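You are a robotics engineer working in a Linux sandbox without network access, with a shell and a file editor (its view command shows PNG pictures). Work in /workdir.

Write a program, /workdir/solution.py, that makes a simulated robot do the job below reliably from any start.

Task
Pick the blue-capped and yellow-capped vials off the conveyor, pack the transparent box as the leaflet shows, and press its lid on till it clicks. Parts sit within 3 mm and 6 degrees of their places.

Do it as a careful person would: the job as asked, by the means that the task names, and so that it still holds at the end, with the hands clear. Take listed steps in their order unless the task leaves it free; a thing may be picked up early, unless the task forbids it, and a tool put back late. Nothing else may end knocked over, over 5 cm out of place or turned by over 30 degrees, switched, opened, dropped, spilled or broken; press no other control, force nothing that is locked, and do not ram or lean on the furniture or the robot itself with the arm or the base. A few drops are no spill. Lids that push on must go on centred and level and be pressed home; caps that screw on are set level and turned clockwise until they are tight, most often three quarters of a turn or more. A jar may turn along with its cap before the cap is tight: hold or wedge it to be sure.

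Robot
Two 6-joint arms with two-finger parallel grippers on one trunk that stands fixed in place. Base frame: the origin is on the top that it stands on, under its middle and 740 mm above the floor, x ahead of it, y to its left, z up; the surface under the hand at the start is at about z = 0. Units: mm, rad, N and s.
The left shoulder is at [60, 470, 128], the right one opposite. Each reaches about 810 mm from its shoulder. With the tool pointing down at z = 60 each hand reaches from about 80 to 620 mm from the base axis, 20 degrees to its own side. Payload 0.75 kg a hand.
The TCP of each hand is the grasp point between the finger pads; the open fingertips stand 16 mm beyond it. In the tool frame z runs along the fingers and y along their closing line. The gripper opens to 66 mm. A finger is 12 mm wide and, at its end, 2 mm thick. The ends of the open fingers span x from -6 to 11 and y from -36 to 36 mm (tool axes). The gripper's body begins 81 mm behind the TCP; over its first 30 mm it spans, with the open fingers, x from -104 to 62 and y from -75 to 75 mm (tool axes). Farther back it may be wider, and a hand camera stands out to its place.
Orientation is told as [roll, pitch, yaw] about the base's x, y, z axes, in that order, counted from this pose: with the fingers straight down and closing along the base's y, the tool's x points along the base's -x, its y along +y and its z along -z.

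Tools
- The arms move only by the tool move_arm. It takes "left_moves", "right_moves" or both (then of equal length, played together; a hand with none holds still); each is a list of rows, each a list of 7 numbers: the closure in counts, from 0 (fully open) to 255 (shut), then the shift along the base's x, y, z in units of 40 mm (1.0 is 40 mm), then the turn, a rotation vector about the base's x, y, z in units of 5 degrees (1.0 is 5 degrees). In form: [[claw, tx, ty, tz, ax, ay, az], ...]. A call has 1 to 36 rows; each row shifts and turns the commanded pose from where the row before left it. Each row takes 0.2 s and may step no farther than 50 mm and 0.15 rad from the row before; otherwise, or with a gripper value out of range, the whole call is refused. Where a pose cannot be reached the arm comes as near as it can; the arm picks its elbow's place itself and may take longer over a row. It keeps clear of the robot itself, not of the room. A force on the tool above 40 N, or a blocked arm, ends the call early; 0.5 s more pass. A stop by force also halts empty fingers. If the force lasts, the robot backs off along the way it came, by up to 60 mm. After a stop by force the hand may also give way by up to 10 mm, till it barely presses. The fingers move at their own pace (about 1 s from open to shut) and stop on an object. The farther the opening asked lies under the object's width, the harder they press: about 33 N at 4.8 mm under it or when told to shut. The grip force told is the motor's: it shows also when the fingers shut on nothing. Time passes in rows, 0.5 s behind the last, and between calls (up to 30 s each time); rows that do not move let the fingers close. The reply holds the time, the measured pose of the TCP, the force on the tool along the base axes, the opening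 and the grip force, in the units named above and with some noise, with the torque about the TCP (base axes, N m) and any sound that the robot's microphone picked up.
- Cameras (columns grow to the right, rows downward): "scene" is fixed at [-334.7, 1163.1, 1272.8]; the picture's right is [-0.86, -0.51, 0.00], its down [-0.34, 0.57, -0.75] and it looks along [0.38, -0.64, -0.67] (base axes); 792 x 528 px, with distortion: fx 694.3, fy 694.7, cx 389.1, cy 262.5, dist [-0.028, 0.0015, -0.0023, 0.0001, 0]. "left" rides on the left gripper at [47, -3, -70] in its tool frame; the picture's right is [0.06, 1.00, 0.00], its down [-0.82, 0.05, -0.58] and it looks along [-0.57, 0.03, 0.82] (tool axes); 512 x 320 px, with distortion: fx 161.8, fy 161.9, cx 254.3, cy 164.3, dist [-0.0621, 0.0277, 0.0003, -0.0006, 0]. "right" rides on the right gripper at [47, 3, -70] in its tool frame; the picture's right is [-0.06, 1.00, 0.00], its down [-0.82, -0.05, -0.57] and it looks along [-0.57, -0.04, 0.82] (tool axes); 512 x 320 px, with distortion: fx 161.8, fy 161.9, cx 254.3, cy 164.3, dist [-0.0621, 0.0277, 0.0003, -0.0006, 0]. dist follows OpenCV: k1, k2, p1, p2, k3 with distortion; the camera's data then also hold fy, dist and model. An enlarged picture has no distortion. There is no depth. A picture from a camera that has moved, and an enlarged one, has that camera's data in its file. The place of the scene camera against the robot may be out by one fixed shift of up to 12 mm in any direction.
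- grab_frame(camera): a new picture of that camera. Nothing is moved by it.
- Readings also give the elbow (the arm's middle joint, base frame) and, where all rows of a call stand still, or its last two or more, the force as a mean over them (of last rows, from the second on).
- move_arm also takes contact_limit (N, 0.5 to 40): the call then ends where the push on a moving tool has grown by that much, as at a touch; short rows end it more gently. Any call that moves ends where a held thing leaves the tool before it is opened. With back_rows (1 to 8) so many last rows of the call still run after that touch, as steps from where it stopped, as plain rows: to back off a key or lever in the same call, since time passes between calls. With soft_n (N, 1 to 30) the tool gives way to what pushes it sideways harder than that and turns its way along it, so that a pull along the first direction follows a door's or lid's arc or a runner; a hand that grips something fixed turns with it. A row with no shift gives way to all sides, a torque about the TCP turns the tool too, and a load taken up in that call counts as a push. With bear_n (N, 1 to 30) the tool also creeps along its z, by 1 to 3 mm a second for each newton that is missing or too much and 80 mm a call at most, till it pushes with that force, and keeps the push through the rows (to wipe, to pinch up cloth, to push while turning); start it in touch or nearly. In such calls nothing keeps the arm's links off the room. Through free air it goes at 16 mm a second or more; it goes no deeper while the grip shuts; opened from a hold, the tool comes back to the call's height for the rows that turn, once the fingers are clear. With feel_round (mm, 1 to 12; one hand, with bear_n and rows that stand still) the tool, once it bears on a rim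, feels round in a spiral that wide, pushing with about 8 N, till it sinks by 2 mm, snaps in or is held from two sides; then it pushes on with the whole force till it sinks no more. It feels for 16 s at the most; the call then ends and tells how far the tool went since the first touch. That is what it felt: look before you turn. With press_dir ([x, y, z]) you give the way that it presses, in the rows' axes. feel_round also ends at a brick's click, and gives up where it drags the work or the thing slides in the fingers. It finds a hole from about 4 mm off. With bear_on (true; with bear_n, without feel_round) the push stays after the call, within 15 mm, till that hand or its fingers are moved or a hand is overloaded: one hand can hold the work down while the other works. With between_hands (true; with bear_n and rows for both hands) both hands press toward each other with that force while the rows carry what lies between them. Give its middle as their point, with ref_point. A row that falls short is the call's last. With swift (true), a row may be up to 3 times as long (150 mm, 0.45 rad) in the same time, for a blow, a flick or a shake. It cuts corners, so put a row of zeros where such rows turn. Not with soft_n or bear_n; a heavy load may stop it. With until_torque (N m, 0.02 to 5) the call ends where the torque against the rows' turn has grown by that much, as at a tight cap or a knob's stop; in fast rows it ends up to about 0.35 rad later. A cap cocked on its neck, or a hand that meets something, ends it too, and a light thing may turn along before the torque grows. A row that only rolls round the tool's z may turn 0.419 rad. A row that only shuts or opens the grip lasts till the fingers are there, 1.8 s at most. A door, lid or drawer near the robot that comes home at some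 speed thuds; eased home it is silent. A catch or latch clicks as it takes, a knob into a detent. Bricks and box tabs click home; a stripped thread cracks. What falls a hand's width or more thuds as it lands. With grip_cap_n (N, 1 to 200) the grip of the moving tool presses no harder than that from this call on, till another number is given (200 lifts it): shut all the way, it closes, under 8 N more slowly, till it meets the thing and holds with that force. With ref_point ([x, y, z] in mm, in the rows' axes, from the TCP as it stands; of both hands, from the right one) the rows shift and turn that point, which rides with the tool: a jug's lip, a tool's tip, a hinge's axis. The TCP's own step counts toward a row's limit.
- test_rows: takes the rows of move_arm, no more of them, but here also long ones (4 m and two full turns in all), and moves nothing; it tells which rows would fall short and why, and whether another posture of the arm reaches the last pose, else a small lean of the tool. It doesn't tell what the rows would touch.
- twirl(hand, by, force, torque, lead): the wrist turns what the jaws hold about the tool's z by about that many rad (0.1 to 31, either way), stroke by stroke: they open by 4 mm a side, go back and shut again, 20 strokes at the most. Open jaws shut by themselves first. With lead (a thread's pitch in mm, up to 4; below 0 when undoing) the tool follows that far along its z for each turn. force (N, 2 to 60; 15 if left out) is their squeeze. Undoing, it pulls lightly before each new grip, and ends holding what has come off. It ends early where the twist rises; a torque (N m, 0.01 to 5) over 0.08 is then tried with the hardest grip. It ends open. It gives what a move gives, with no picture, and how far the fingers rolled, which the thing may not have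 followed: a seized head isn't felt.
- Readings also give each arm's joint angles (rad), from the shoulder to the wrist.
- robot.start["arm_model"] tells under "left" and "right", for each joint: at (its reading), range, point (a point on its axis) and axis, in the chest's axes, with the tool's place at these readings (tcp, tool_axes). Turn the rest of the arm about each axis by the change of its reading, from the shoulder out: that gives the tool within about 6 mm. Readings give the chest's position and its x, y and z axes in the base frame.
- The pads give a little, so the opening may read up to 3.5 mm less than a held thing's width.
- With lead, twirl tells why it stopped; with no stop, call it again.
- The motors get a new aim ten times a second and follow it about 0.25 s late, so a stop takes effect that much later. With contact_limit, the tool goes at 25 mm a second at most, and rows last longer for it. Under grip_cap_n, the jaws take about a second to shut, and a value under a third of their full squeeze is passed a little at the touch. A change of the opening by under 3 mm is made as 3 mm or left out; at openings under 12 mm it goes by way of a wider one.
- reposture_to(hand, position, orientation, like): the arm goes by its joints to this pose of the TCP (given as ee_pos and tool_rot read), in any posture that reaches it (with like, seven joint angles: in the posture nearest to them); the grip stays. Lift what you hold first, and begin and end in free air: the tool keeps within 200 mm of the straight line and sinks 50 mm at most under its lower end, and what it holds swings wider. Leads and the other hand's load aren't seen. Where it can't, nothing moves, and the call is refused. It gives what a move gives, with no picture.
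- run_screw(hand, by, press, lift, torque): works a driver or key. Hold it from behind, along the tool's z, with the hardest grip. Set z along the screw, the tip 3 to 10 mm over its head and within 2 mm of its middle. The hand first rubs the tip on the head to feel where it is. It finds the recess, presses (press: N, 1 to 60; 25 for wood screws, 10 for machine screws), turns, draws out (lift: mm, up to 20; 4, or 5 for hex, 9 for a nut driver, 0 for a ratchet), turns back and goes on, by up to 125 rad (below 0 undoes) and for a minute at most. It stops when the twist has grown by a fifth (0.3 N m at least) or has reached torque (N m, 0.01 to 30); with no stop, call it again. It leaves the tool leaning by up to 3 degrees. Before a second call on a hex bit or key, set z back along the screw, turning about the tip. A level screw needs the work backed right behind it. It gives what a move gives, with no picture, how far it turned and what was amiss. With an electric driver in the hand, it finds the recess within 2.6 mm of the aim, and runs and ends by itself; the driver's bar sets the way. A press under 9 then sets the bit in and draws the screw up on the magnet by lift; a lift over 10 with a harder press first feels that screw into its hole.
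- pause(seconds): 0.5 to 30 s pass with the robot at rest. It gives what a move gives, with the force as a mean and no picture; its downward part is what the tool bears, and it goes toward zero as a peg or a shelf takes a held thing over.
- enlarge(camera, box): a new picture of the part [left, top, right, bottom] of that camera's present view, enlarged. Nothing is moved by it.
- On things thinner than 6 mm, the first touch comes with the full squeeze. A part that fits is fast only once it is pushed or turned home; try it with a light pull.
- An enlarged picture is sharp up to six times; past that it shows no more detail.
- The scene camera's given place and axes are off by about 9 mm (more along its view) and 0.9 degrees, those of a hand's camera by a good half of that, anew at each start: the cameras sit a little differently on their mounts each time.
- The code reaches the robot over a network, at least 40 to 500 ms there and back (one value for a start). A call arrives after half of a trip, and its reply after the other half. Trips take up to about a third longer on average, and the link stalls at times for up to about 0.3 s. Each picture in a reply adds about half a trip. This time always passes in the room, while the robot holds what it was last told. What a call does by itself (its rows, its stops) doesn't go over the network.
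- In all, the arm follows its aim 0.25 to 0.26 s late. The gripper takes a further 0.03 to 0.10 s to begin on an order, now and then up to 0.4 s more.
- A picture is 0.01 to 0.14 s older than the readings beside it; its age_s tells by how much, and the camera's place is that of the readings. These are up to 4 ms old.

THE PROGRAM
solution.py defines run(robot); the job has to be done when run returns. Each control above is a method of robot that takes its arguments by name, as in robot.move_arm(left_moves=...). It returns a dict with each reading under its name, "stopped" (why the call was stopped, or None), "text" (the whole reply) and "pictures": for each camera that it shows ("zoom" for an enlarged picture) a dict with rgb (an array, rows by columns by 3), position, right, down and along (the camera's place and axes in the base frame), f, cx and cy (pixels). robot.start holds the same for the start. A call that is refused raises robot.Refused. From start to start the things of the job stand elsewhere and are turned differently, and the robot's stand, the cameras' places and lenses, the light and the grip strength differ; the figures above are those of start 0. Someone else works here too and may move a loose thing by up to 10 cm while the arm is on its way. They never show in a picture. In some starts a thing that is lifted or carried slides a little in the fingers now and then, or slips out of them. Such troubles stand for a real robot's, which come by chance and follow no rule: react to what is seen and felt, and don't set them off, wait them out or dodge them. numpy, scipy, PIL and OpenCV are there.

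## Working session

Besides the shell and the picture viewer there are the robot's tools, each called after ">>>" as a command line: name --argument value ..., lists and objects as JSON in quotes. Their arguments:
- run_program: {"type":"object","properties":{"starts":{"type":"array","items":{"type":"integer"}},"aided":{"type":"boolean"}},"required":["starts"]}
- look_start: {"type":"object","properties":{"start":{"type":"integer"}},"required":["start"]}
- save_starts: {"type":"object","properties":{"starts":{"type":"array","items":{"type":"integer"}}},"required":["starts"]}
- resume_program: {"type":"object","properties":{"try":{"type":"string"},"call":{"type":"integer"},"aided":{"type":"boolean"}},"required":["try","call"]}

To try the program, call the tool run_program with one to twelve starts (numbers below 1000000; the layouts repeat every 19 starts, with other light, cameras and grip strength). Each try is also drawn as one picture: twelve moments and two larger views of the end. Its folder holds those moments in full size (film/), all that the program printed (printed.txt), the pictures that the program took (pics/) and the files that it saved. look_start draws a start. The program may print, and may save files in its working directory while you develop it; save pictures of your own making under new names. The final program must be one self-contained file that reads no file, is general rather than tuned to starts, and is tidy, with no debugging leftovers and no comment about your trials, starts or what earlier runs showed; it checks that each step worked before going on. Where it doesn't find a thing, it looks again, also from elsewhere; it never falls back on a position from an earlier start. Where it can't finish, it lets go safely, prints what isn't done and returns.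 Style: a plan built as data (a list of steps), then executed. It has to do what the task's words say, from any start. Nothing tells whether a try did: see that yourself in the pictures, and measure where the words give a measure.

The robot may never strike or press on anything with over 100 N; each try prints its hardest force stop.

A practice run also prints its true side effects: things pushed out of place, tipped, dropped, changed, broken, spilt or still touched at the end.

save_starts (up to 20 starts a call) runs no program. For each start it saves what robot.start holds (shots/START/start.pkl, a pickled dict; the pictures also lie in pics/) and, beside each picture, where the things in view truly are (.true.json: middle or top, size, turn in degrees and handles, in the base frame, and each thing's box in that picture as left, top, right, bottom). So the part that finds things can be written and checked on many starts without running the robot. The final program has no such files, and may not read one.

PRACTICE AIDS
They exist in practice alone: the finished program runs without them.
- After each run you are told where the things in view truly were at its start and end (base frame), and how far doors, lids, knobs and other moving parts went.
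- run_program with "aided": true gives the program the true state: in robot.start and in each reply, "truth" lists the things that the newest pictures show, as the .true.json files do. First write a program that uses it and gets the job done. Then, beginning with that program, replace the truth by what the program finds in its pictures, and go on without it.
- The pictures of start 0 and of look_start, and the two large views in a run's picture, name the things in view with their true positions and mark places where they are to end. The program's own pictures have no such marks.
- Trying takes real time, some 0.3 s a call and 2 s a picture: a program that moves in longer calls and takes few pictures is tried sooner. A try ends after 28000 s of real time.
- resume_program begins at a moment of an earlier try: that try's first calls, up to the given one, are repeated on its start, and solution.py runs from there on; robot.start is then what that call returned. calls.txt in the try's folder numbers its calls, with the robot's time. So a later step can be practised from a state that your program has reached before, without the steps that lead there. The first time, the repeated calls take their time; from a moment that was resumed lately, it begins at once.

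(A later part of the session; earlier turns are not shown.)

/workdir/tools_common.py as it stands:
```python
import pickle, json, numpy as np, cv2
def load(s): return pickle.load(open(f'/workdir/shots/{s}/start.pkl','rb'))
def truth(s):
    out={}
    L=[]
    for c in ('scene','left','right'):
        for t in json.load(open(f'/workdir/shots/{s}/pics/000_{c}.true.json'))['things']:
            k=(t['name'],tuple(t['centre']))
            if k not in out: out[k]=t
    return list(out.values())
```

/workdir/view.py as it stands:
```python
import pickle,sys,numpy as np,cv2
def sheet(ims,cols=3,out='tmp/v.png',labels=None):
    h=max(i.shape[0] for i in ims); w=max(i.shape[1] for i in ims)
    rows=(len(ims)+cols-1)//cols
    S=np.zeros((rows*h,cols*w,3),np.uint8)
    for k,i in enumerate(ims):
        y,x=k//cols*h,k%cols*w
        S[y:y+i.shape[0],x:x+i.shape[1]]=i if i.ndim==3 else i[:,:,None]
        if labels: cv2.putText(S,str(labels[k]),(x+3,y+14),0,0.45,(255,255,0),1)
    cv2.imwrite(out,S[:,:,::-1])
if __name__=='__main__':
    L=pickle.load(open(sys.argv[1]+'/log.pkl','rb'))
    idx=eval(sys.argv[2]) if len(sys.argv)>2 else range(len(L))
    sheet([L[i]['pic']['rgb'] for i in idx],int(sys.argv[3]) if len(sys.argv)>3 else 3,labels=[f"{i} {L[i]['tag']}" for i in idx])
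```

```bash
cd /workdir && cat src/60_hands.py src/70_job.py src/90_plan.py
```

```text
# ---------------------------------------------------------------- picking up and seating

LEANS = np.arange(0, 41, 5) * DEG
LIFT = 80.0                     # about so far a part is lifted from, and lowered to, its place


def posts_of(things):
    return [Post(thing.pose, thing.kind.width / 2 + 0.7, thing.kind.height + (-0.3 if thing.kind is INSERT else 0.5))
            for thing in things if thing.kind not in (BOX, LID)]


class Hands:
    """Takes parts up and seats them, measuring as it goes."""

    def __init__(self, bench):
        self.bench = bench
        self.origin = None                      # where the load last stood
        self.tried = []                         # the tool's poses in the grasps made since the last success

    def cost(self, arm, poses, opening, but=None, spare=SPARE):
        """For each tool pose, how awkward and how cramped it is."""
        cost = strain(arm, poses, spare) + strain(arm, shifted(poses, Z * LIFT), spare)
        reached = np.isfinite(cost)
        room = self.bench.room(poses[reached], hand_points(opening), self.bench.obstacles(but))
        cost[reached] += np.where(room > -1.5, (np.maximum(6 - room, 0) / 2) ** 2, np.inf)
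        return cost

    def hover(self, thing, poses, height):
        """The tool poses from which these are approached: straight above, or back along the fingers under the stand's ledge."""
        if self.bench.free(thing.place + Z * LEDGE, []) < 25:
            return poses @ frame(-Z * height * 1.15)
        return shifted(poses, Z * height)

    def choose_grasp(self, arm, thing, seat):
        """The cost of the best grasp that also serves at the seat, and that grasp in the thing's frame."""
        kind = thing.kind
        grasps = np.array([[[astride(yaw, lean, *grip) for yaw in kind.yaws] for lean in LEANS] for grip in kind.grips])
        poses = thing.pose @ grasps
        taking = np.max([self.cost(arm, self.hover(thing, poses, height), kind.width + kind.margin, thing) for height in (0, 26)], 0)
        for pose in self.tried:
            taking += 4 * np.exp(-norm((poses - pose)[..., :3, :] * [2, 2, 2, 0.03]).sum(-1) ** 2 / 4)
        seating = self.cost(arm, seat @ grasps, kind.width + 5, thing)
        seating = np.min([np.roll(seating, round(turned / (2 * np.pi) * len(kind.yaws)), 2) for turned in kind.turns], 0)
        cost = taking + seating + ((LEANS[:, None] - kind.lean) / (15 * DEG)) ** 2 + np.arange(len(grasps))[:, None, None] * 0.7
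        return cost.min(), grasps[np.unravel_index(np.argmin(cost), cost.shape)]

    def choose_arm(self, thing, seat):
        """The arm, and its grasp, that take a thing to its seat with the most ease."""
        options = [(*self.choose_grasp(arm, thing, seat), arm) for arm in self.bench.arms if arm.calibrated]
        cost, grasp, arm = min(options, key=lambda option: option[0])
        if np.isinf(cost):
            raise Trouble(f'there is no way to grip the {thing.kind.name}')
        return arm, grasp

    def choose_turn(self, arm, seat, held):
        """The seat, turned so that the hand has the most ease with a thing that it holds like this."""
        seats = np.array([seat @ flat(0, 0, 0, turned) for turned in held.kind.turns])
        cost = self.cost(arm, seats @ inv(held.pose), held.kind.width + 5, spare=0.0)
        if np.isinf(cost.min()):
            raise Trouble(f'the {held.kind.name} cannot be seated as it is held')
        return seats[np.argmin(cost)]

    def measure(self, arm, thing):
        """A close look at a thing; gives its pose, or None if it is not about where it should be."""
        kind = thing.kind
        view = self.bench.look(arm, carry(thing.pose, Z * kind.height * 0.7), kind.zoom)
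        posts = posts_of(other for other in self.bench.things if other is not thing)
        found = fit(view, kind.outline, thing.pose, kind.doubt, reaches(view, thing.pose, 7), thing.pose, posts)
        if not kind.trusts(found):
            found = next(iter(kind.locate(view, thing.place, 12, thing.place[2], posts)), None)
        if found is None or norm(found.pose[:2, 3] - thing.place[:2]) > 15:
            return None
        return kind.turned_like(found.pose, thing.pose)

    def pick(self, arm, thing, grasp):
        bench, kind = self.bench, thing.kind
        above = kind.height - min(kind.grips)[0] + 6
        arm.set_opening(kind.width + kind.margin)
        bench.go(arm, self.hover(thing, thing.pose @ grasp, above + 10), 20)
        pose = self.measure(arm, thing)
        if pose is None:
            raise Trouble(f'the {kind.name} is no longer where it was')
        thing.pose = level(pose)
        goal = thing.pose @ grasp
        self.tried.append(goal)
        arm.move(self.hover(thing, goal, above), goal, pace=8.0)
        if norm(gap(arm.tool, goal)[:3]) > 1.5:
            arm.nudge(goal, PINCH[:3, 3])
        if norm(gap(arm.tool, goal)[:3]) > 4:
            raise Trouble(f'the fingers do not get down round the {kind.name}')
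        arm.grip(0)
        if not kind.width - 5 < arm.width < kind.width + 2:
            raise Trouble(f'the fingers have not closed on the {kind.name}')
        bench.things.remove(thing)
        held = inv(arm.tool) @ thing.pose
        across = carry(held, Z * (inv(thing.pose) @ arm.tool @ PINCH)[2, 3])[1]
        arm.load = Thing(kind, shifted(held, -Y * across))
        self.origin = thing.pose
        if isinstance(kind, Round):
            arm.move(self.hover(thing, arm.tool, 26), pace=8.0)
            self.origin = flat(*(arm.tool @ arm.load.pose)[:2, 3], thing.place[2])
        else:
            self.draw_out(arm)
        bench.rise(arm)
        self.check_load(arm)

    def draw_out(self, arm):
        """Slides a wide load, barely lifted, out from under the shoulder or the conveyor."""
        start, hull, blocks = self.origin, arm.load.kind.hull + Z * 20, self.bench.obstacles()
        if clearance(carry(start, hull), blocks).min() > 12:
            return
        moves = np.array([(x, y, yaw * DEG) for x, y, _ in ring(0, 70, 10) for yaw in range(-40, 41, 10)])
        ways = np.array([[frame((x, y, 0)) @ start @ flat(0, 0, 0, yaw) for x, y, yaw in np.linspace(0 * move, move, 4)] for move in moves])
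        points = carry(ways, hull)
        rooms = np.array([clearance(points, [block]).min(-1) for block in blocks])
        cost = (norm(moves * [1, 1, 100]) + 15 * np.maximum(12 - rooms[..., -1].min(0), 0)
                + 30 * (np.minimum(rooms[..., 0], 6) - rooms.min(-1)).clip(0).sum(0))
        cost[np.isinf(strain(arm, ways[:, -1] @ inv(arm.load.pose), SPARE))] += 1000
        way = ways[np.argmin(cost)]
        arm.move(*(shifted(pose @ inv(arm.load.pose), Z * 2) for pose in way[[0, -1]]), pace=8.0, touching=True)
        self.origin = way[-1]

    def look_at_load(self, arm):
        kind = arm.load.kind
        return self.bench.look(arm, carry(arm.tool @ arm.load.pose, Z * kind.height * 0.3), kind.zoom)

    @staticmethod
    def measure_load(view, posts=()):
        """Finds how the load lies in the fingers, in which it may have slid, swung and spun; None if it cannot."""
        arm, kind = view.arm, view.arm.load.kind
        if arm.width < kind.width - 8:
            raise Trouble(f'the {kind.name} has slipped out of the fingers')
        pinch = arm.tool @ PINCH
        best = fit(view, kind.outline, arm.tool @ arm.load.pose, (0.6, 0.6, 0.6, 0.4, 1, 1), [3, 2, 2], pinch, posts)
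        if best.share > 0.8 and best.count >= kind.least / 3:
            return best
        spins = range(-16, 17, 8) if kind is INSERT else [0]
        slips = [(slide, swing, spin) for slide in (0, 7) for swing in range(-48, 49, 6) for spin in spins]
        for slide, swing, spin in sorted(slips, key=lambda slip: norm(np.array(slip))):
            guess = pinch @ twist([0, 0, slide, 0, swing * DEG, 0]) @ inv(PINCH) @ arm.load.pose @ flat(0, 0, 0, spin * DEG)
            found = fit(view, kind.outline, guess, (3, 1.5, 3, 1.5, 4, 4), reaches(view, guess, 4), pinch, posts)
            best = found if found.count * found.share > 1.15 * best.count * best.share else best
            if kind.trusts(best) and best.share > 0.88:
                break
        return best if kind.trusts(best) else None

    def check_load(self, arm):
        """Measures the load in free air, if need be against other backgrounds; gives the picture."""
        for _ in range(3):
            view = self.look_at_load(arm)
            found = self.measure_load(view)
            if found:
                arm.load.pose = inv(arm.tool) @ found.pose
                return view
            arm.pull_up(20)
        raise Trouble(f'the {arm.load.kind.name} cannot be made out in the fingers')

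    def inspect(self, arm, holder):
        """Measures the load and, where the picture shows it, the insert that is to hold it; gives the holder's pose."""
        view = self.check_load(arm)
        if holder.kind is INSERT:
            load = Thing(arm.load.kind, arm.tool @ arm.load.pose)
            posts = posts_of([load, *self.bench.things])
            guess = shove(view, INSERT.openings, holder.pose, 7, posts)
            found = fit(view, INSERT.openings, guess, (1.5, 1.5, 1, 0.3, 0.3, 0.7), [3, 2, 2], flat(*load.place[:2], BOX.floor), posts)
            if found.share > 0.5 and found.count > 15:
                return found.pose
        return holder.pose

    def sinks(self, arm, holder, seat, height):
        """Whether the load stands upright at no more than this height over its seat."""
        if (arm.tool @ arm.load.pose)[2, 3] > seat[2, 3] + height:
            return False
        found = self.measure_load(self.look_at_load(arm), posts_of([holder]))
        if not found or found.pose[2, 3] > seat[2, 3] + height or tilt(found.pose) > arm.load.kind.cant:
            return False
        arm.load.pose = inv(arm.tool) @ found.pose
        return True

    def seat(self, arm, holder, spot):
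        """Lowers the load to a pose given in the holder's frame; gives that pose as last seen."""
        load, kind, holder = arm.load, arm.load.kind, Thing(holder.kind, holder.pose)

        def lower(height, touching=False):
            arm.nudge(shifted(holder.pose @ spot, Z * height) @ inv(load.pose), load.place, touching=touching)

        def offset():
            return gap(holder.pose @ spot, arm.tool @ load.pose)

        for _ in range(6):
            spot = inv(holder.pose) @ self.choose_turn(arm, holder.pose @ spot, load)
            self.bench.go(arm, shifted(holder.pose @ spot, Z * (kind.sink + 24)) @ inv(load.pose), 20)
            holder.pose = self.inspect(arm, holder)
            if norm(offset()[3:5]) > 5 * DEG:
                continue
            lower(kind.sink + 11)
            holder.pose = self.inspect(arm, holder)
            for height in (6, 4.5, 3):
                lower(kind.sink + height)
                if norm(offset()[:2]) < 0.7:
                    break
            lower(max(kind.sink - 9, 1), True)
            if not self.sinks(arm, holder, holder.pose @ spot, kind.sink - kind.bite):
                continue
            for _ in range(6):
                if offset()[2] > 2.5 or norm(offset()[:2]) > kind.play:
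                    lower(0.5, True)
            if self.sinks(arm, holder, holder.pose @ spot, kind.drop):
                return holder.pose @ spot
        raise Trouble(f'the {kind.name} does not go in')

    @staticmethod
    def press_home(arm):
        """Bears straight down, ever harder, till something clicks, and eases off; tells whether it did."""
        def bear(force):
            arm.send(np.zeros((15, 6)), bear_n=force, press_dir=[0, 0, -1])

        clicked = False
        for force in (12, 19, 24, 29):
            if not clicked:
                bear(force)
                clicked = 'snap' in arm.heard or 'click' in arm.heard
        bear(2)
        arm.lead = np.zeros(6)
        return clicked

    def release(self, arm):
        arm.grip(arm.load.kind.width + 5)
        arm.load = None
        self.bench.rise(arm)

    def put_back(self, arm):
        """Stands the load where it came from or, failing that, on whatever lies below it."""
        try:
            place = self.choose_turn(arm, self.origin, arm.load)
            self.bench.go(arm, shifted(place @ inv(arm.load.pose), Z * 30), 20)
            found = self.measure_load(self.look_at_load(arm))
            if found and tilt(found.pose) < 15 * DEG:
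                arm.load.pose = inv(arm.tool) @ found.pose
            for _ in range(2):
                arm.nudge(place @ inv(arm.load.pose), arm.load.place, touching=True)
        except Trouble:
            arm.send([np.r_[-Z * 5, 0, 0, 0]] * int((arm.tool @ arm.load.pose)[2, 3] / 5 + 1), contact_limit=15)
        self.release(arm)


# ---------------------------------------------------------------- the steps of the job

BOSS = len(INSERT.holes)                        # the desiccant's place is numbered after the holes
SPOTS = [frame(hole + Z * (INSERT.slab - Vial.sink)) for hole in INSERT.holes] + [frame(Z * (INSERT.height - DESICCANT.sink))]


class Job:
    def __init__(self, robot):
        self.bench = Bench(robot)
        self.hands = Hands(self.bench)
        self.insert = None
        self.packed = {}                        # by the number of its place
        self.last_seen = {INSERT: (200, 300), BOX: (235, 0), DESICCANT: (200, -100), LID: (200, -300)}

    def known(self, kind):
        return [thing for thing in self.bench.things if thing.kind is kind and thing not in self.packed.values()]

    def note(self, kind, pose, floor):
        """Keeps a thing that has been seen, in place of what was believed to stand there."""
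        thing = Thing(kind, flat(*pose[:2, 3], floor, heading(pose)))
        for other in self.known(kind):
            if kind not in VIALS or norm(other.place - thing.place) < 18:
                self.bench.things.remove(other)
        self.bench.things.append(thing)
        self.last_seen[kind] = thing.place[:2]
        return thing

    def find(self, kind, distance=300.0):
        """A thing that stands on the table; if it is not known, it is sought outward from where it was last seen."""
        bench = self.bench
        for thing in self.known(kind):
            return thing
        unseen = patch(300, 600, 40) + [300, 0, kind.height / 2]
        unseen = unseen[bench.free(unseen, bench.obstacles()) > 0]
        unseen = unseen[np.argsort(norm(unseen[:, :2] - self.last_seen.get(kind, (300, 0))))]
        while len(unseen):
            place, unseen = unseen[0], unseen[1:]
            arm = bench.nearest(place, [arm for arm in bench.arms if arm.calibrated])
            if not bench.face(arm, place, distance):
                continue
            view = bench.look(arm)
            for found in kind.locate(view, place, 200):
                if bench.free(carry(found.pose, Z * 12), [] if kind is INSERT else bench.obstacles()) > 0:
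                    return self.note(kind, found.pose, 0.0)
            sight = unseen + np.array([0.1, 0.2, 0.3])[:, None, None] * (view.pose[:3, 3] - unseen)
            seen = view.shows(carry(inv(view.pose), unseen[:, None] + kind.hull)).mean(1) > 0.8
            unseen = unseen[~(seen & (norm(unseen - place) < 190) & (bench.free(sight, bench.obstacles()) > 0).all(0))]
        raise Trouble(f'the {kind.name} is nowhere to be seen')

    def find_insert(self):
        for arm in self.bench.arms[::-1]:
            self.bench.park(arm)
        insert = self.find(INSERT, 330.0)
        self.bench.calibrate(self.bench.nearest(insert.place), insert)

    def find_box(self):
        bench = self.bench
        arm, box = next(arm for arm in bench.arms if arm.calibrated), self.find(BOX, 400.0)
        middle = box.place + Z * BOX.height / 2
        for yaw in (0, -60, 60):
            view = bench.survey(arm, middle, 270, arm.bearing(middle) + yaw * DEG)
            for found in BOX.locate(view, box.place, 15)[:1]:
                bench.calibration.learn(view, box, found)
                break
            else:
                raise Trouble('the box is not where it seemed to be')
        bench.box = box

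    def transfer(self, thing, holder, spot):
        """Picks a thing up and lowers it to its spot in the holder; gives the arm, which still holds it, and the seat."""
        bench = self.bench
        arm, grasp = self.hands.choose_arm(thing, holder.pose @ spot)
        if holder.kind is BOX:                  # the load will hide the box, so it is measured first from that very posture
            seat = self.hands.choose_turn(arm, holder.pose @ spot, Thing(thing.kind, inv(grasp)))
            arm.set_opening(FULL_OPENING)
            bench.go(arm, shifted(seat @ grasp, Z * (thing.kind.sink + 12)), 20)
            found = fit(bench.look(arm), BOX.mouth, holder.pose, (3, 3, 1.5, 0.3, 0.3, 1), [6, 3, 2, 2], holder.pose)
            if found.share > 0.6:
                holder = Thing(BOX, found.pose)
        self.hands.pick(arm, thing, grasp)
        return arm, self.hands.seat(arm, holder, spot)

    def pack_insert(self):
        bench = self.bench
        arm, seat = self.transfer(self.find(INSERT), bench.box, frame(Z * BOX.floor))
        self.hands.release(arm)
        insert = self.note(INSERT, seat, BOX.floor)
        for yaw in (-45, 45):
            view = bench.survey(arm, insert.place + Z * INSERT.slab, 230, arm.bearing(insert.place) + yaw * DEG)
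            found = next(iter(INSERT.locate(view, insert.place, 20, BOX.floor)), None)
            if found is None or norm(found.pose[:3, 3] - seat[:3, 3]) > 6 or tilt(found.pose) > 2.5 * DEG:
                raise Trouble('the insert does not lie on the floor of the box')
            bench.calibration.learn(view, insert, found)
        self.insert = insert

    def calibrate_other_arm(self):
        for arm in self.bench.arms:
            if not arm.calibrated:
                self.bench.calibrate(arm, self.insert)

    def survey_conveyor(self):
        bench = self.bench
        for y in (380, 130, -130, -380):
            place = carry(bench.station, (CONVEYOR, y, BELT + Vial.height))
            arm = bench.nearest(place)
            view = bench.survey(arm, place, 240, -arm.sign * 10 * DEG)
            for kind in VIALS:
                for found in kind.locate(view, place, 180, BELT):
                    if abs(carry(inv(bench.station), found.pose[:3, 3])[0] - CONVEYOR) < 20:
                        self.note(kind, found.pose, BELT)

    def pair(self, vials, holes):
        """The vial and the hole to do next: the hardest pair of the matching that is easiest in all."""
        grasps = np.array([[astride(yaw, lean, *Vial.grips[0]) for yaw in ROUND] for lean in LEANS])
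        costs = []
        for arm in self.bench.arms:
            taking, seating = (np.array([(strain(arm, pose @ grasps, SPARE) + strain(arm, shifted(pose @ grasps, Z * LIFT), SPARE)).min(1)
                                         for pose in poses])
                               for poses in ([vial.pose for vial in vials], [self.insert.pose @ SPOTS[hole] for hole in holes]))
            costs.append((taking[:, None] + seating + ((LEANS - Vial.lean) / (15 * DEG)) ** 2).min(2))
        costs = np.minimum(np.min(costs, 0), 100) ** 2
        vial, hole = max(zip(*linear_sum_assignment(costs)), key=lambda pair: costs[pair])
        return vials[vial], holes[hole]

    def confirm(self, arm, thing):
        """Checks that a thing which has been let go stands in its seat, if need be from other sides."""
        for yaw in (None, -50, 0, 50):
            if yaw is not None:
                self.bench.face(arm, thing.place + Z * thing.kind.height, 160, arm.bearing(thing.place) + yaw * DEG)
            pose = self.hands.measure(arm, thing)
            if pose is not None and np.abs(pose[:3, 3] - thing.place).max() < 5:
                return
        raise Trouble(f'the {thing.kind.name} does not stand in its place')

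    def pack(self, thing, number):
        arm, seat = self.transfer(thing, self.insert, SPOTS[number])
        self.hands.release(arm)
        self.confirm(arm, Thing(thing.kind, seat))
        self.packed[number] = Thing(thing.kind, self.insert.pose @ SPOTS[number])
        self.bench.things.append(self.packed[number])

    def pack_vial(self, kind, holes):
        holes = [hole for hole in holes if hole not in self.packed]
        if len(self.known(kind)) < len(holes):
            self.survey_conveyor()
        self.pack(*self.pair(self.known(kind) or [self.find(kind)], holes))

    def pack_desiccant(self):
        self.pack(self.find(DESICCANT), BOSS)

    def close_lid(self):
        bench = self.bench
        for arm in bench.arms:
            arm.heard = ''
        arm, seat = self.transfer(self.find(LID), bench.box, frame(Z * (BOX.height - LID.sink)))
        if not self.hands.press_home(arm):
            raise Trouble('the lid does not click')
        bench.things.append(Thing(LID, seat))
        self.hands.release(arm)

    def stand_clear(self):
        for arm in self.bench.arms:
            arm.set_opening(FULL_OPENING)
            if arm not in self.bench.parked:
                self.bench.park(arm)

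    def recover(self):
        """Empties the hands, raises them, and forgets where the things that are still to be packed were."""
        bench = self.bench
        for arm in bench.arms:
            if arm.load and arm.width < arm.load.kind.width - 8:
                self.last_seen[arm.load.kind] = arm.tool[:2, 3]
                arm.load = None
            if arm.load:
                self.hands.put_back(arm)
            elif arm not in bench.parked:
                arm.grip(max(arm.width + 6, 30))
                bench.rise(arm)
        bench.things = [thing for thing in (bench.box, self.insert, *self.packed.values(), *self.known(RED)) if thing]


# ---------------------------------------------------------------- the plan

Step = namedtuple('Step', 'title action arguments', defaults=[()])
MIDDLE_ROW, OUTER_ROWS = range(4), range(4, 12)
PLAN = [
    Step('find the insert and calibrate the arm beside it', Job.find_insert),
    Step('find the box', Job.find_box),
    Step('put the insert into the box', Job.pack_insert),
    Step('calibrate the other arm', Job.calibrate_other_arm),
    *(Step(f'put yellow-capped vial {number + 1} into the middle row', Job.pack_vial, (YELLOW, MIDDLE_ROW)) for number in range(4)),
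    *(Step(f'put blue-capped vial {number + 1} into an outer row', Job.pack_vial, (BLUE, OUTER_ROWS)) for number in range(8)),
    Step('put the desiccant into the middle of the insert', Job.pack_desiccant),
    Step('press the lid on till it clicks', Job.close_lid),
    Step('take the hands clear', Job.stand_clear),
]
TRIES = 4


def attempt(job, step, troubled=False):
    """Does a step, starting afresh after any trouble; tells whether it is done."""
    job.hands.tried.clear()
    for _ in range(TRIES):
        try:
            if troubled:
                job.recover()
            step.action(job, *step.arguments)
            return True
        except (Trouble, job.bench.robot.Refused) as trouble:
            print(f'{step.title}: {trouble}')
            troubled = True
    return False


def run(robot):
    job = Job(robot)
    for index, step in enumerate(PLAN):
        if not attempt(job, step):
            attempt(job, PLAN[-1], troubled=True)
            print('Not done:', '; '.join(step.title for step in PLAN[index:-1] or [step]))
            return
```

```bash
cd /workdir && cat dev/hook.py mk.sh st.py vw.py; ls runs | tail -20; python st.py 024 q
```

```text
# ================= development only =================
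import pickle as _pk, time as _time, traceback as _tb
np.set_printoptions(precision=2, suppress=True, linewidth=200)
_real_run = run
_LOG = []; _STATE = {'rec': None}
def _say(*a):
    rec = _STATE['rec']; _LOG.append('[%d] ' % (len(rec.log) if isinstance(rec, _Rec) else rec.i if rec else 0) + ' '.join(str(x) for x in a))
_U = np.repeat([1, DEG], 3)
def _wrap(cls, name, after):
    old = getattr(cls, name)
    def new(self, *a, **k):
        try: r = old(self, *a, **k)
        except Trouble as t:
            _say('  !', name, t); raise
        after(self, r, *a, **k); return r
    setattr(cls, name, new)
def _lean(R): return np.arccos(-R[2, 2]) / DEG
_wrap(Hands, 'choose_arm', lambda s, r, thing, seat: _say('grasp', r[0].side, thing.kind.name, thing.place, '->', seat[:3, 3], 'cost %.1f lean %.0f z %.1f' % (s.choose_grasp(r[0], thing, seat)[0], _lean(r[1]), r[1][2, 3])))
_wrap(Hands, 'measure', lambda s, r, arm, thing: _say('  measured', None if r is None else gap(thing.pose, r) / _U))
_wrap(Job, 'find', lambda s, r, *a: _say('found', r.kind.name, r.place, '%.0f' % (heading(r.pose) / DEG)))
_wrap(Hands, 'pick', lambda s, r, arm, *a: _say('  picked width', arm.width, 'held', untwist(inv(PINCH) @ arm.load.pose)[:3]))
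_oml = Hands.measure_load
def _nml(view, *a):
    r = _oml(view, *a)
    if r is None: _say('  load unseen'); return r
    h = inv(view.arm.tool @ PINCH) @ r.pose; ax = h[:3, 2]; t = -h[2, 3] / ax[2]
    _say('  load at pinch x,y %.2f %.2f height %.1f swing %.1f roll %.1f share %.2f n %d w %.1f' % (*(h[:3, 3] + t * ax)[:2], t, np.arctan2(ax[0], -ax[2]) / DEG, np.arcsin(ax[1]) / DEG, r.share, r.count, view.arm.width))
    return r
Hands.measure_load = staticmethod(_nml)
_wrap(Hands, 'inspect', lambda s, r, arm, holder: _say('  holder', 'kept' if r is holder.pose else gap(holder.pose, r) / _U))
_wrap(Hands, 'sinks', lambda s, r, arm, holder, seat, height: _say('  sinks', r, 'off', gap(seat, arm.tool @ arm.load.pose) / _U))
_VIEWS = {}; _FITS = []
def _call():
    rec = _STATE['rec']; return len(rec.log) if isinstance(rec, _Rec) else rec.i
def _seen(s, v, *a, **k):
    v.call = _call(); arm = v.arm
    _VIEWS[v.call] = dict(pose=v.pose, tool=arm.tool, lens=arm.lens(), width=arm.width, side=arm.side, angles=arm.angles, load=arm.load and (arm.load.kind.name, arm.load.pose.copy()), things=[(t.kind.name, t.pose.copy()) for t in s.things])
_wrap(Bench, 'look', _seen)
_ofit = fit
def fit(view, outline, guess, *a, **k):
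    r = _ofit(view, outline, guess, *a, **k)
    if hasattr(outline, '__self__'): _FITS.append((getattr(view, 'call', 0), outline.__self__.name, outline.__name__, inv(view.pose) @ r.pose, r.share, r.count))
    return r
_wrap(Arm, 'nudge', lambda s, r, goal, point, **k: _say('    nudge miss', gap(goal @ frame(point), s.tool @ frame(point)) / _U, 'z %.1f' % carry(s.tool, point)[2], 'F', s.force))
_wrap(Calibration, 'learn', lambda s, r, view, mark, found: _say('learn', view.arm.side, mark.kind.name, '%.2f' % r, mark.place, '%.2f' % (heading(mark.pose) / DEG), 'share %.2f n %d' % (found.share, found.count)))
_wrap(Job, 'survey_conveyor', lambda s, r: _say('survey', [(t.kind.name[0], *np.round(t.place[:2]).astype(int).tolist()) for t in s.bench.things if t.kind in VIALS]))
class _Rec:
    def __init__(s, robot): s._r = robot; s.log = []; s.start = robot.start; s.Refused = robot.Refused
    def __getattr__(s, name):
        f = getattr(s._r, name)
        def call(**k):
            r = f(**k); s.log.append((name, k, _pack(r)))
            if 'bear_n' in k: _say('  bear', k['bear_n'], r['left_ft_force'], r['right_ft_force'])
            extra = [l for l in r['text'].split('\n') if 'heard' in l or 'stopped' in l or 'short' in l or 'reach' in l]
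            if extra: _say('   ##', extra)
            return r
        return call
def _pack(r):
    r = dict(r)
    if r.get('pictures'): r['pictures'] = {c: {**p, 'rgb': cv2.imencode('.png', np.asarray(p['rgb']))[1]} for c, p in r['pictures'].items()}
    return r
import io as _io
_KINDS = {k.name: k for k in (INSERT, BOX, LID, DESICCANT, *VIALS)}
class _P(_pk.Pickler):
    def persistent_id(s, o):
        if isinstance(o, Part): return ('kind', o.name)
        if o is _STATE['rec']: return ('robot', '')
        if isinstance(o, type) and globals().get(o.__name__) is o: return ('class', o.__name__)
class _Un(_pk.Unpickler):
    def persistent_load(s, p): return _KINDS[p[1]] if p[0] == 'kind' else _STATE['rec'] if p[0] == 'robot' else globals()[p[1]]
def _stepped(index, step):
    def action(job, *a):
        rec = _STATE['rec']; _say('STEP', index, step.title)
        if isinstance(rec, _Rec):
            f = _io.BytesIO(); _P(f).dump(job); _CK[index] = _CK.get(index) or (len(rec.log), f.getvalue())
        try: step.action(job, *a)
        except Trouble as t:
            _say('TROUBLE', t); raise
    return step._replace(action=action)
_CK = {}
PLAN[:] = [_stepped(i, s) for i, s in enumerate(PLAN)]
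_Job = Job
def run(robot):
    global Job
    rec = _STATE['rec'] = _Rec(robot); t = _time.time(); c = _time.process_time()
    if 'RESUME' in globals():
        import base64, zlib
        job = _Un(_io.BytesIO(zlib.decompress(base64.b64decode(RESUME[1])))).load(); _init = _Job.__init__
        _Job.__init__ = lambda s, r: s.__dict__.update(job.__dict__); del PLAN[:RESUME[0]]
        if 'EXPERIMENT' in globals(): PLAN[:] = [Step('experiment', EXPERIMENT)]
    try: _real_run(rec)
    except Exception: print(_tb.format_exc()[-700:])
    finally:
        _pk.dump((_pack(robot.start), rec.log), open('rec.pkl', 'wb')); _pk.dump(_CK, open('ck.pkl', 'wb')); _pk.dump((_VIEWS, _FITS), open('views.pkl', 'wb')); open('log.txt', 'w').write('\n'.join(_LOG) + '\n')
        print('real %.0f s, cpu %.0f s, calls %d, pictures %d' % (_time.time() - t, _time.process_time() - c, len(rec.log), sum(n in ('grab_frame', 'enlarge') for n, _, _ in rec.log)))
_wrap(Hands, 'draw_out', lambda s, r, arm: _say('  drawn to', s.origin[:3, 3], '%.0f' % (heading(s.origin) / DEG), arm.force))
#!/bin/bash
# mk.sh [extra dev file]: development build with the recorder
cat src/*.py $1 dev/hook.py > solution.py
import sys,re,glob,numpy as np
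num=r'-?\d+\.?\d*'; quiet=len(sys.argv)>2
tot=[0,0]
for d in sorted(glob.glob(f'/workdir/runs/{sys.argv[1]}*')):
    L=open(d+'/log.txt').read().split('\n'); print('==',d.split('/')[-1])
    row=None
    def out(row):
        if row:
            tot[0]+=1; tot[1]+=row.count('NO')
            if not quiet or re.search('NO|TROUBLE|##|unseen|kept|None',row) and not re.search(r'^\s*\d+ \w [il] [^NTU#]*$',row.replace('kept','').replace("## ['heard: snap']",'')): print(row)
    for l in L:
        if ' grasp ' in l:
            out(row); m=re.match(r'\[(\d+)\] grasp (\w)\w+ (\w).*cost (\S+) lean (\S+) z (\S+)',l); row='%4s %s %s c%s L%s |'%m.groups()[:5]; kind=m[3]
        elif row is None:
            if 'TROUBLE' in l or '##' in l: print(l[:170])
        elif 'picked' in l: row+=' w'+re.search(r'width (\S+)',l)[1]
        elif 'load at' in l:
            v=[float(x) for x in re.findall(num,l.split('x,y')[1])]
            if '(' not in row or abs(v[3]-last[3])>2.5 or abs(v[2]-last[2])>1.5 or abs(v[4]-last[4])>1.5 or v[5]<0.8: row+=' (x%.1f y%.1f h%.1f s%.0f r%.1f %.2f)'%tuple(v[:6])
            last=v
        elif 'nudge miss' in l:
            v=[float(x) for x in re.findall(num,l.split('miss')[1])]; row+=' %.1f'%np.hypot(*v[:2])+('[z%+.0f]'%v[2] if abs(v[2])>2.5 else '')
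        elif 'sinks' in l:
            v=[float(x) for x in re.findall(num,l.split('off')[1])]; row+=' <%s%.1f@%.0f>'%('' if 'True' in l else 'NO ',np.hypot(*v[:2]),v[2])
        elif 'holder' in l:
            if 'kept' in l: row+=' kept' if kind not in 'il' else ''
            else: v=[float(x) for x in re.findall(num,l.split('holder')[1])]; row+=' H%.1f'%np.hypot(*v[:2])
        elif 'load unseen' in l: row+=' UNSEEN'
        elif 'measured None' in l: row+=' None'
        elif 'snap' in l: row+=' snap'
        elif 'TROUBLE' in l or '##' in l: row+='\n      '+l[:150]+'\n      '
    out(row)
print('transfers',tot[0],'blocked',tot[1])
# vw.py run "[calls]" [columns] [scale]: recorded views with their fits, without a replay
from devlib import *
KINDS={k.name:k for k in (INSERT,BOX,LID,DESICCANT,*VIALS)}
class FA:
    def __init__(s,r): s.l=r['lens']; s.tool=r['tool']; s.width=r['width']; s.load=r['load'] and Thing(KINDS[r['load'][0]],r['load'][1].copy()); s.side=r['side']; s.angles=r['angles']
    def lens(s): return s.l
    def read_camera(s,t): pass
    def tool_at(s,a): return s.tool
class Run:
    def __init__(s,run):
        d=glob.glob(f'/workdir/runs/{run.replace("_","_start") if "start" not in run else run}')[0]; s.name=d.split('/')[-1]
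        s.start,s.log=pickle.load(open(d+'/rec.pkl','rb')); s.views,s.fits=pickle.load(open(d+'/views.pkl','rb'))
    def view(s,call):
        call=min(s.views,key=lambda c:abs(c-call)); r=s.views[call]
        v=View(list(unpack(s.log[call-1][2])['pictures'].values())[0],FA(r)); v.call=call; v.things=[Thing(KINDS[n],p) for n,p in r['things']]; return v
    def drawn(s,call,scale=1.2,fits=True):
        v=s.view(call); G={}
        for c,name,o,pose,share,count in s.fits:
            k=(name,tuple(np.round(pose[:3,3]/40)))
            if c==v.call and fits and (k not in G or count*share>=G[k][3]*G[k][4]): G[k]=(name,o,pose,share,count)
        F=sorted(G.values(),key=lambda f:-f[3]*f[4])[:8]
        im=draw(v,[(v.pose@f[2],getattr(KINDS[f[0]],f[1])) for f in F if f[3]>0.3],scale)
        cv2.putText(im,f'{s.name[-3:]}:{v.call} '+' '.join('%s %.2f/%d'%(f[0][:3],f[3],f[4]) for f in F[:4]),(3,14),0,0.45,(255,255,0),1); return im
if __name__=='__main__':
    R=Run(sys.argv[1]); sheet([R.drawn(c,float(sys.argv[4]) if len(sys.argv)>4 else 1.2) for c in eval(sys.argv[2])],int(sys.argv[3]) if len(sys.argv)>3 else 3)
023_start116
023_start117
023_start118
023_start119
023_start120
023_start121
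023_start122
023_start123
024_start124
024_start125
024_start126
024_start127
024_start128
024_start129
024_start130
024_start131
024_start132
024_start134
024_start136
024_start155
== 024_start124
  30 l i c0.5 L5 | 0.3 (x-0.3 y-0.3 h29.1 s-5 r-0.1 0.97) w28.0 1.1 0.1 0.5[z+7] <NO 0.5@56> 1.0 0.4 1.3 <1.5@48> 2.5 1.3 1.1 0.9 0.9 1.1 <1.4@1>
== 024_start125
== 024_start126
 430 r l c5.2 L25 | (x1.3 y0.3 h22.2 s-25 r0.2 0.95) w13.3 1.1 0.9 1.4 0.4[z+5] 0.3[z+8] <NO 0.3@9> 1.0[z+9] 0.5[z+7] 1.1 <1.1@2> <1.1@2> snap
== 024_start127
  30 l i c0.4 L0 | (x-0.4 y0.1 h35.2 s-0 r0.1 0.99) w30.2 1.3 1.4[z+3] 1.8 0.9 1.4[z+4] <2.5@53> 2.0[z+19] 3.0[z+5] 2.9[z+4] 2.8[z+3] 2.7[z+3] 2.5 (x1.2 y0.1 h27.6 s-8 r-0.2 0.99) <NO 2.2@3> 1.3 1.0 0.7 1.3 <1.6@48> 1.7[z+4] 1.5 1.0 0.4 <0.7@0>
 370 l b c1.2 L10 | 0.6 (x0.9 y0.1 h35.6 s-10 r-0.0 0.98) w22.6 H1.1 1.4 kept 1.0 0.3 0.9 <0.8@8> 0.8 (x1.1 y0.2 h35.5 s-10 r0.0 0.70) <1.2@1>
== 024_start128
 419 r d c9.4 L20 |
      [424]    ## ['stopped in row 3 (right hand): the force on the tool passed its limit at 46 N (the readings are from after the stop); the commanded pose
      
      [424] TROUBLE the right arm was stopped in row 3 (right hand): the force on the tool passed its limit at 46 N (the readings are from after the stop)
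      
== 024_start129
 443 r l c9.1 L35 | (x-0.0 y0.2 h23.9 s-35 r0.2 0.87) w13.3 0.8 0.4[z+4] 1.7[z+4] <NO 1.7@5> 1.1[z+11] 0.6 0.9 <0.6@2> <0.7@2> snap
== 024_start130
== 024_start131
 390 l d c1.0 L10 | None
      [393] TROUBLE the desiccant is no longer where it was
      
== 024_start132
 417 r l c1.5 L5 | 0.7 (x-0.4 y0.2 h20.8 s-5 r-0.1 0.96) w13.3 0.5 0.2 0.2[z+4] <NO 0.2@5> 0.6[z+4] 0.1 0.4 <0.3@2> <0.4@2> snap
== 024_start134
== 024_start136
== 024_start155
transfers 182 blocked 5
```

```bash
cd /workdir && grep -n "STEP 16" -A60 runs/024_start128/log.txt | cut -c1-260 | head -70; ls runs/024_start128 runs/024_start128/film; sed -n 415,430p runs/024_start128/calls.txt | cut -c1-250
```

```text
292:[390] STEP 16 put the desiccant into the middle of the insert
293-[419] found desiccant [ 429.35 -217.52    0.  ] 0
294-[419] grasp right desiccant [ 429.35 -217.52    0.  ] -> [230.42  23.61  22.  ] cost 9.4 lean 20 z 42.3
295-[422]   measured [-0.31 -0.18 -0.42 -0.01  0.38  0.  ]
296-[424]    ## ['stopped in row 3 (right hand): the force on the tool passed its limit at 46 N (the readings are from after the stop); the commanded pose is now the measured one']
297-[424]   ! nudge the right arm was stopped in row 3 (right hand): the force on the tool passed its limit at 46 N (the readings are from after the stop)
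298-[424]   ! pick the right arm was stopped in row 3 (right hand): the force on the tool passed its limit at 46 N (the readings are from after the stop)
299-[424] TROUBLE the right arm was stopped in row 3 (right hand): the force on the tool passed its limit at 46 N (the readings are from after the stop)
300:[426] STEP 16 put the desiccant into the middle of the insert
301-[428] found desiccant [ 429.33 -217.6     0.  ] -0
302-[428] grasp right desiccant [ 429.33 -217.6     0.  ] -> [230.42  23.61  22.  ] cost 13.5 lean 20 z 42.3
303-[431]   measured [-0.34 -0.09 -0.47 -0.08  0.39 -0.  ]
304-[437]   load at pinch x,y -0.07 0.22 height 31.2 swing -20.2 roll -0.1 share 0.97 n 59 w 18.2
305-[437]   picked width 18.2 held [10.69  0.25 29.3 ]
306-[440]   load at pinch x,y 0.05 0.27 height 31.1 swing -20.3 roll -0.1 share 1.00 n 61 w 18.2
307-[440]   holder [-1.51  1.88  0.25  0.09  0.07  0.28]
308-[441]     nudge miss [-0.58 -0.18  3.82  0.44 -0.25 -0.12] z 57.1 F [1.  2.4 5.4]
309-[442]   load at pinch x,y 0.11 0.30 height 31.0 swing -20.3 roll -0.0 share 0.98 n 60 w 18.2
310-[442]   holder [-0.14  0.13  0.06  0.12  0.06  0.01]
311-[443]     nudge miss [-1.83 -0.84 -2.52 -0.12  0.04  0.17] z 45.8 F [-2.4 -4.8  0.4]
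312-[444]     nudge miss [ 0.16  1.13  0.87 -0.02  0.24  0.1 ] z 47.7 F [ -4.6 -11.3  -2.5]
313-[445]     nudge miss [ 2.19  0.05 -0.17 -0.11 -0.38  0.18] z 45.1 F [-0.3 -1.5  2.2]
314-[446]     nudge miss [-0.81  0.49  1.75  0.1   0.13 -0.42] z 35.1 F [0.7 1.4 4.6]
315-[447]   load at pinch x,y 0.14 0.31 height 31.0 swing -20.3 roll -0.0 share 1.00 n 26 w 18.2
316-[447]   sinks True off [-0.77  0.49 12.82  0.12  0.05 -0.39]
317-[448]     nudge miss [-0.9   0.29  0.73  0.16  0.24 -0.19] z 23.5 F [-1.4 -1.5  4.9]
318-[449]   load at pinch x,y 0.12 0.41 height 31.0 swing -20.2 roll -0.0 share 1.00 n 18 w 18.2
319-[449]   sinks True off [-0.69  0.29  1.22  0.16  0.22 -0.25]
320-[452]   measured [-0.77  0.78  0.56 -0.02 -0.05 -0.  ]
321-[452] STEP 17 press the lid on till it clicks
322-[455] found lid [ 151.69 -254.83    0.  ] 87
323-[455] grasp right lid [ 151.69 -254.83    0.  ] -> [230.01  23.73  56.  ] cost 1.0 lean 10 z 31.4
324-[461]   measured [ 0.02 -0.54  0.45 -0.37 -0.23 -0.23]
325-[463]     nudge miss [0.26 1.23 0.23 0.09 0.12 0.08] z 22.8 F [-5.4 -6.7 -1.3]
326-[466]   drawn to [ 151.71 -235.37    0.45] 87 [-2.6 -8.6  0.2]
327-[468]   load at pinch x,y 1.45 0.21 height 22.0 swing -10.2 roll 0.2 share 0.98 n 51 w 13.4
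328-[468]   picked width 13.4 held [ 5.32  0.15 21.63]
329-[472]   load at pinch x,y 1.43 0.18 height 22.0 swing -10.2 roll 0.2 share 0.98 n 50 w 13.4
330-[472]   holder kept
331-[473]     nudge miss [-0.42  1.11  0.51 -0.16  0.04  0.01] z 74.8 F [0.8 2.7 2.6]
332-[474]   load at pinch x,y 1.42 0.17 height 22.0 swing -10.2 roll 0.2 share 0.98 n 50 w 13.4
333-[474]   holder kept
334-[475]     nudge miss [-0.51 -1.6  -3.56 -0.42 -0.13 -0.03] z 65.7 F [1.3 3.4 2.2]
335-[476]     nudge miss [ 0.5   0.38  0.4  -0.05 -0.2   0.07] z 68.2 F [ -6.  -11.9  -3.8]
336-[477]     nudge miss [ 0.07 -0.55  0.75  0.26 -0.   -0.07] z 59.0 F [-0.9 -1.9  0.2]
337-[478]   load at pinch x,y 1.38 0.20 height 22.0 swing -10.2 roll 0.2 share 1.00 n 51 w 13.4
338-[478]   sinks True off [ 0.11 -0.47  1.8   0.27 -0.03 -0.12]
339-[479]   load at pinch x,y 1.36 0.18 height 22.0 swing -10.2 roll 0.2 share 1.00 n 51 w 13.4
340-[479]   sinks True off [ 0.1  -0.47  1.7   0.27  0.   -0.07]
341-[480]   bear 12 [-0.2, -0.1, 0.1] [1.0, 2.7, 14.2]
342-[481]   bear 19 [0.9, 0.2, -0.5] [-0.5, -4.3, 22.1]
343-[481]    ## ['heard: snap']
344-[482]   bear 2 [0.3, 0.1, 0.1] [-0.9, -4.4, 10.7]
345-[484] STEP 18 take the hands clear
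runs/024_start128:
calls.txt
ck.pkl
film
film.png
log.txt
pics
printed.txt
rec.pkl
solution.py
views.pkl

runs/024_start128/film:
00_0s.png
01_40s.png
02_67s.png
03_101s.png
04_157s.png
05_201s.png
06_285s.png
07_359s.png
08_499s.png
09_687s.png
10_765s.png
11_885s.png
415 743.3 s move_arm
416 743.5 s grab_frame
417 747.1 s move_arm
418 750.3 s move_arm
419 750.5 s grab_frame
420 758.1 s move_arm
421 760.6 s move_arm
422 760.9 s enlarge
423 763.4 s move_arm
424 764.7 s move_arm
425 766.4 s move_arm
426 768.6 s move_arm
427 774.2 s move_arm
428 774.4 s grab_frame
429 782.1 s move_arm
430 784.6 s move_arm
```

```bash
cd /workdir && python vw.py 024_128 "[419,423,430,433]" 2 1.5
```

```text
(no output)
```

View /workdir/tmp/v.png

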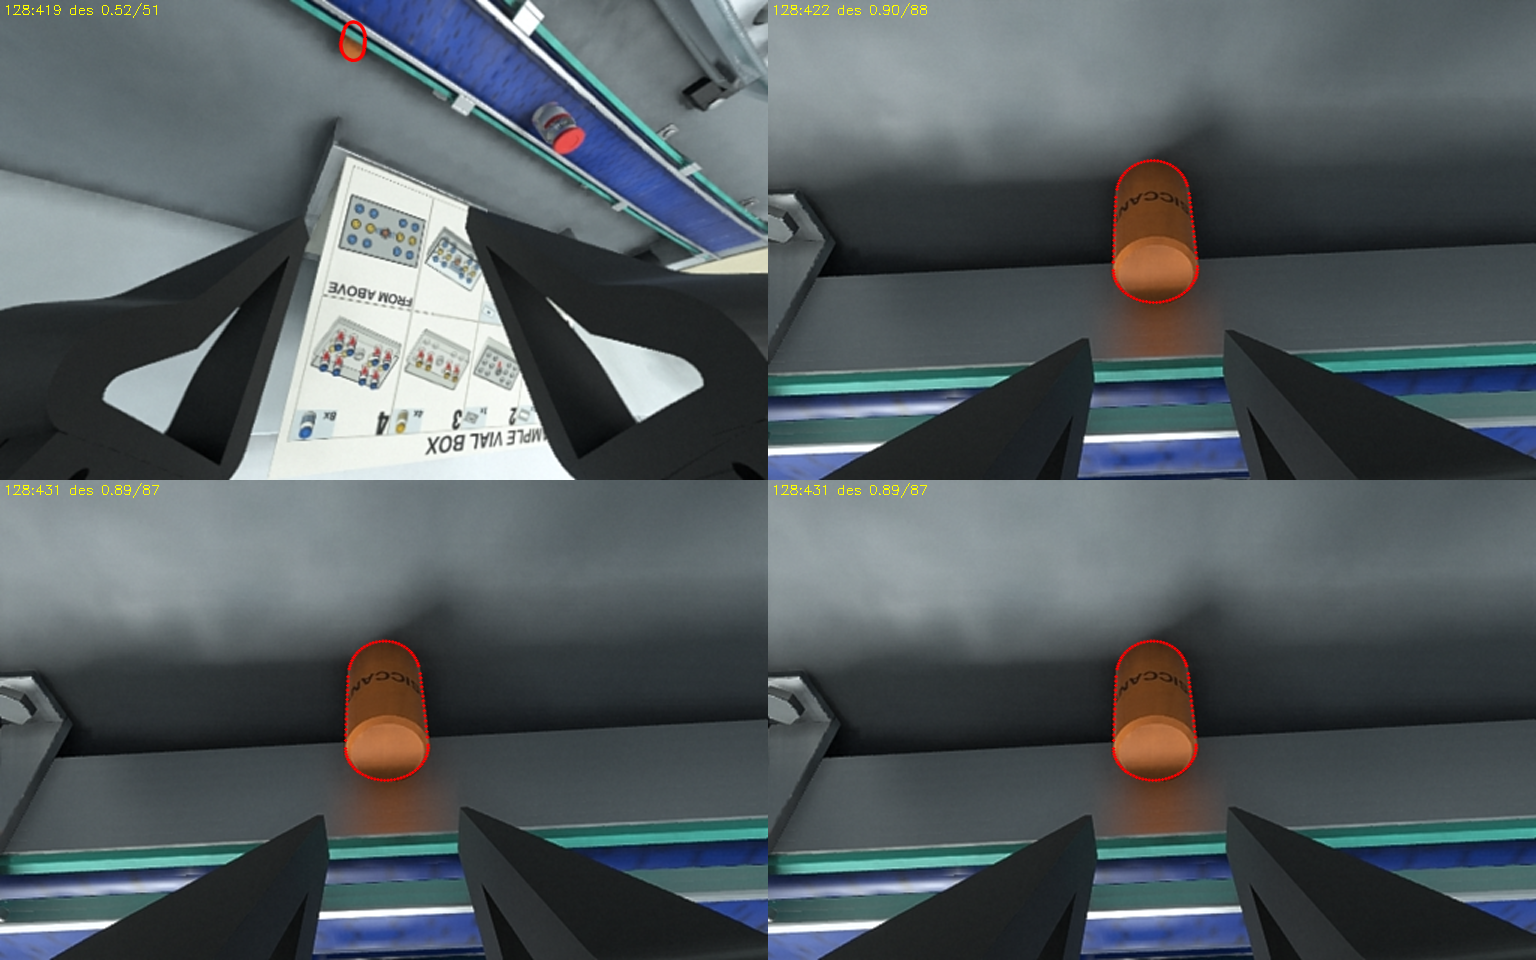

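```bash
cd /workdir && cat devlib.py | head -60; cat t48.py; cat runs/024_start128/printed.txt | head -40
```

```text
import pickle, glob, json, sys, time, numpy as np, cv2, types
from tools_common import load, truth
from view import sheet
np.set_printoptions(linewidth=220,suppress=True,precision=2)
src=''.join(open(f).read() for f in sorted(glob.glob('/workdir/src/*.py')))
open('/workdir/tmp/sol.py','w').write(src); sys.path.insert(0,'/workdir/tmp')
import sol
from sol import *
class Fake:
    def __init__(s,start): s.start=start
def draw(view,items,s=2,crop=None):
    im=cv2.resize(view.rgb.astype(np.uint8),None,fx=s,fy=s,interpolation=cv2.INTER_CUBIC)
    for (pose,outline),c in zip(items,[(255,0,0),(0,255,0),(255,0,255),(255,255,0),(0,255,255)]*5):
        T=inv(view.pose)@pose; o=outline(inv(T)[:3,3]) if callable(outline) else outline
        P=carry(T,o.points if hasattr(o,'points') else o)
        for (x,y),v in zip(view.pixels(P),view.shows(P)):
            if abs(x)<5000 and abs(y)<5000: cv2.circle(im,(int(((x+.5)*s-.5)*16),int(((y+.5)*s-.5)*16)),16,c if v else (90,90,255),-1,cv2.LINE_AA,4)
    return im
def unpack(r):
    r=dict(r)
    if r.get('pictures'): r['pictures']={c:{**p,'rgb':cv2.imdecode(p['rgb'],1)} for c,p in r['pictures'].items()}
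    return r
class End(BaseException): pass
class Replay:
    class Refused(Exception): pass
    def __init__(s,run,stop=None):
        d=glob.glob(f'/workdir/runs/{run}*')[0] if not run.startswith('/') else run
        if '_' in run and not run.startswith('/'): d=f'/workdir/runs/{run}'
        st,s.log=pickle.load(open(d+'/rec.pkl','rb')); s.start=unpack(st); s.i=0; s.stop=stop
    def __getattr__(s,name):
        if name.startswith('__'): raise AttributeError(name)
        def call(**k):
            if s.i>=len(s.log) or s.i==s.stop: raise End()
            n,_,r=s.log[s.i]
            if n!=name: print('replay diverged at',s.i,n,name); raise End()
            s.i+=1; return unpack(r)
        return call
from vw import *
R=Run('023_117'); b=Bench(Fake(unpack(R.start))); v=R.views[427]
b.things=[Thing(KINDS[n],p) for n,p in v['things']]; b.box=b.things[0]; des=[t for t in b.things if t.kind is DESICCANT][0]
b.things.append(Thing(RED,flat(*(des.place[:2]+[434-543,-84+113]),50)))
print(b.box.kind.name,carry(inv(b.station),des.place))
arm=b.arms[1]; pts=hand_points(28.4); obs=b.obstacles(des)
for tips in (15,18,21.5,24):
  for back in (0,3.5):
    print('tips',tips,'back',back)
    for yaw in (-15,0,15):
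        out=''
        for lean in (20,25,30,35,40):
            P=des.pose@frame(-back*spokes(yaw*DEG))@astride(yaw*DEG,lean*DEG,tips,0)
            W=carry(P,pts); W2=carry(P@frame(-Z*30),pts)
            out+=' | %d: %5.1f %5.1f %5.1f s%4.1f'%(lean,b.free(W,[]).min(),clearance(W,obs).min(),b.free(W2,obs).min(),strain(arm,P[None],SPARE)[0]+strain(arm,shifted(P[None],Z*80),SPARE)[0])
        print('  %3d'%yaw,out)
H=Hands(b); arm.calibrated=True
import time; t=time.time(); c,g=H.choose_grasp(arm,des,b.things[1].pose@SPOTS[12]); P=des.pose@g
print(c,np.arccos(-P[2,2])/DEG,np.arctan2(-P[0,1],P[1,1])/DEG,carry(g,PINCH[:3,3]),time.time()-t, H.hover(des,P,26)[:3,3]-P[:3,3])
put the desiccant into the middle of the insert: the right arm was stopped in row 3 (right hand): the force on the tool passed its limit at 46 N (the readings are from after the stop)
real 938 s, cpu 78 s, calls 485, pictures 148
```

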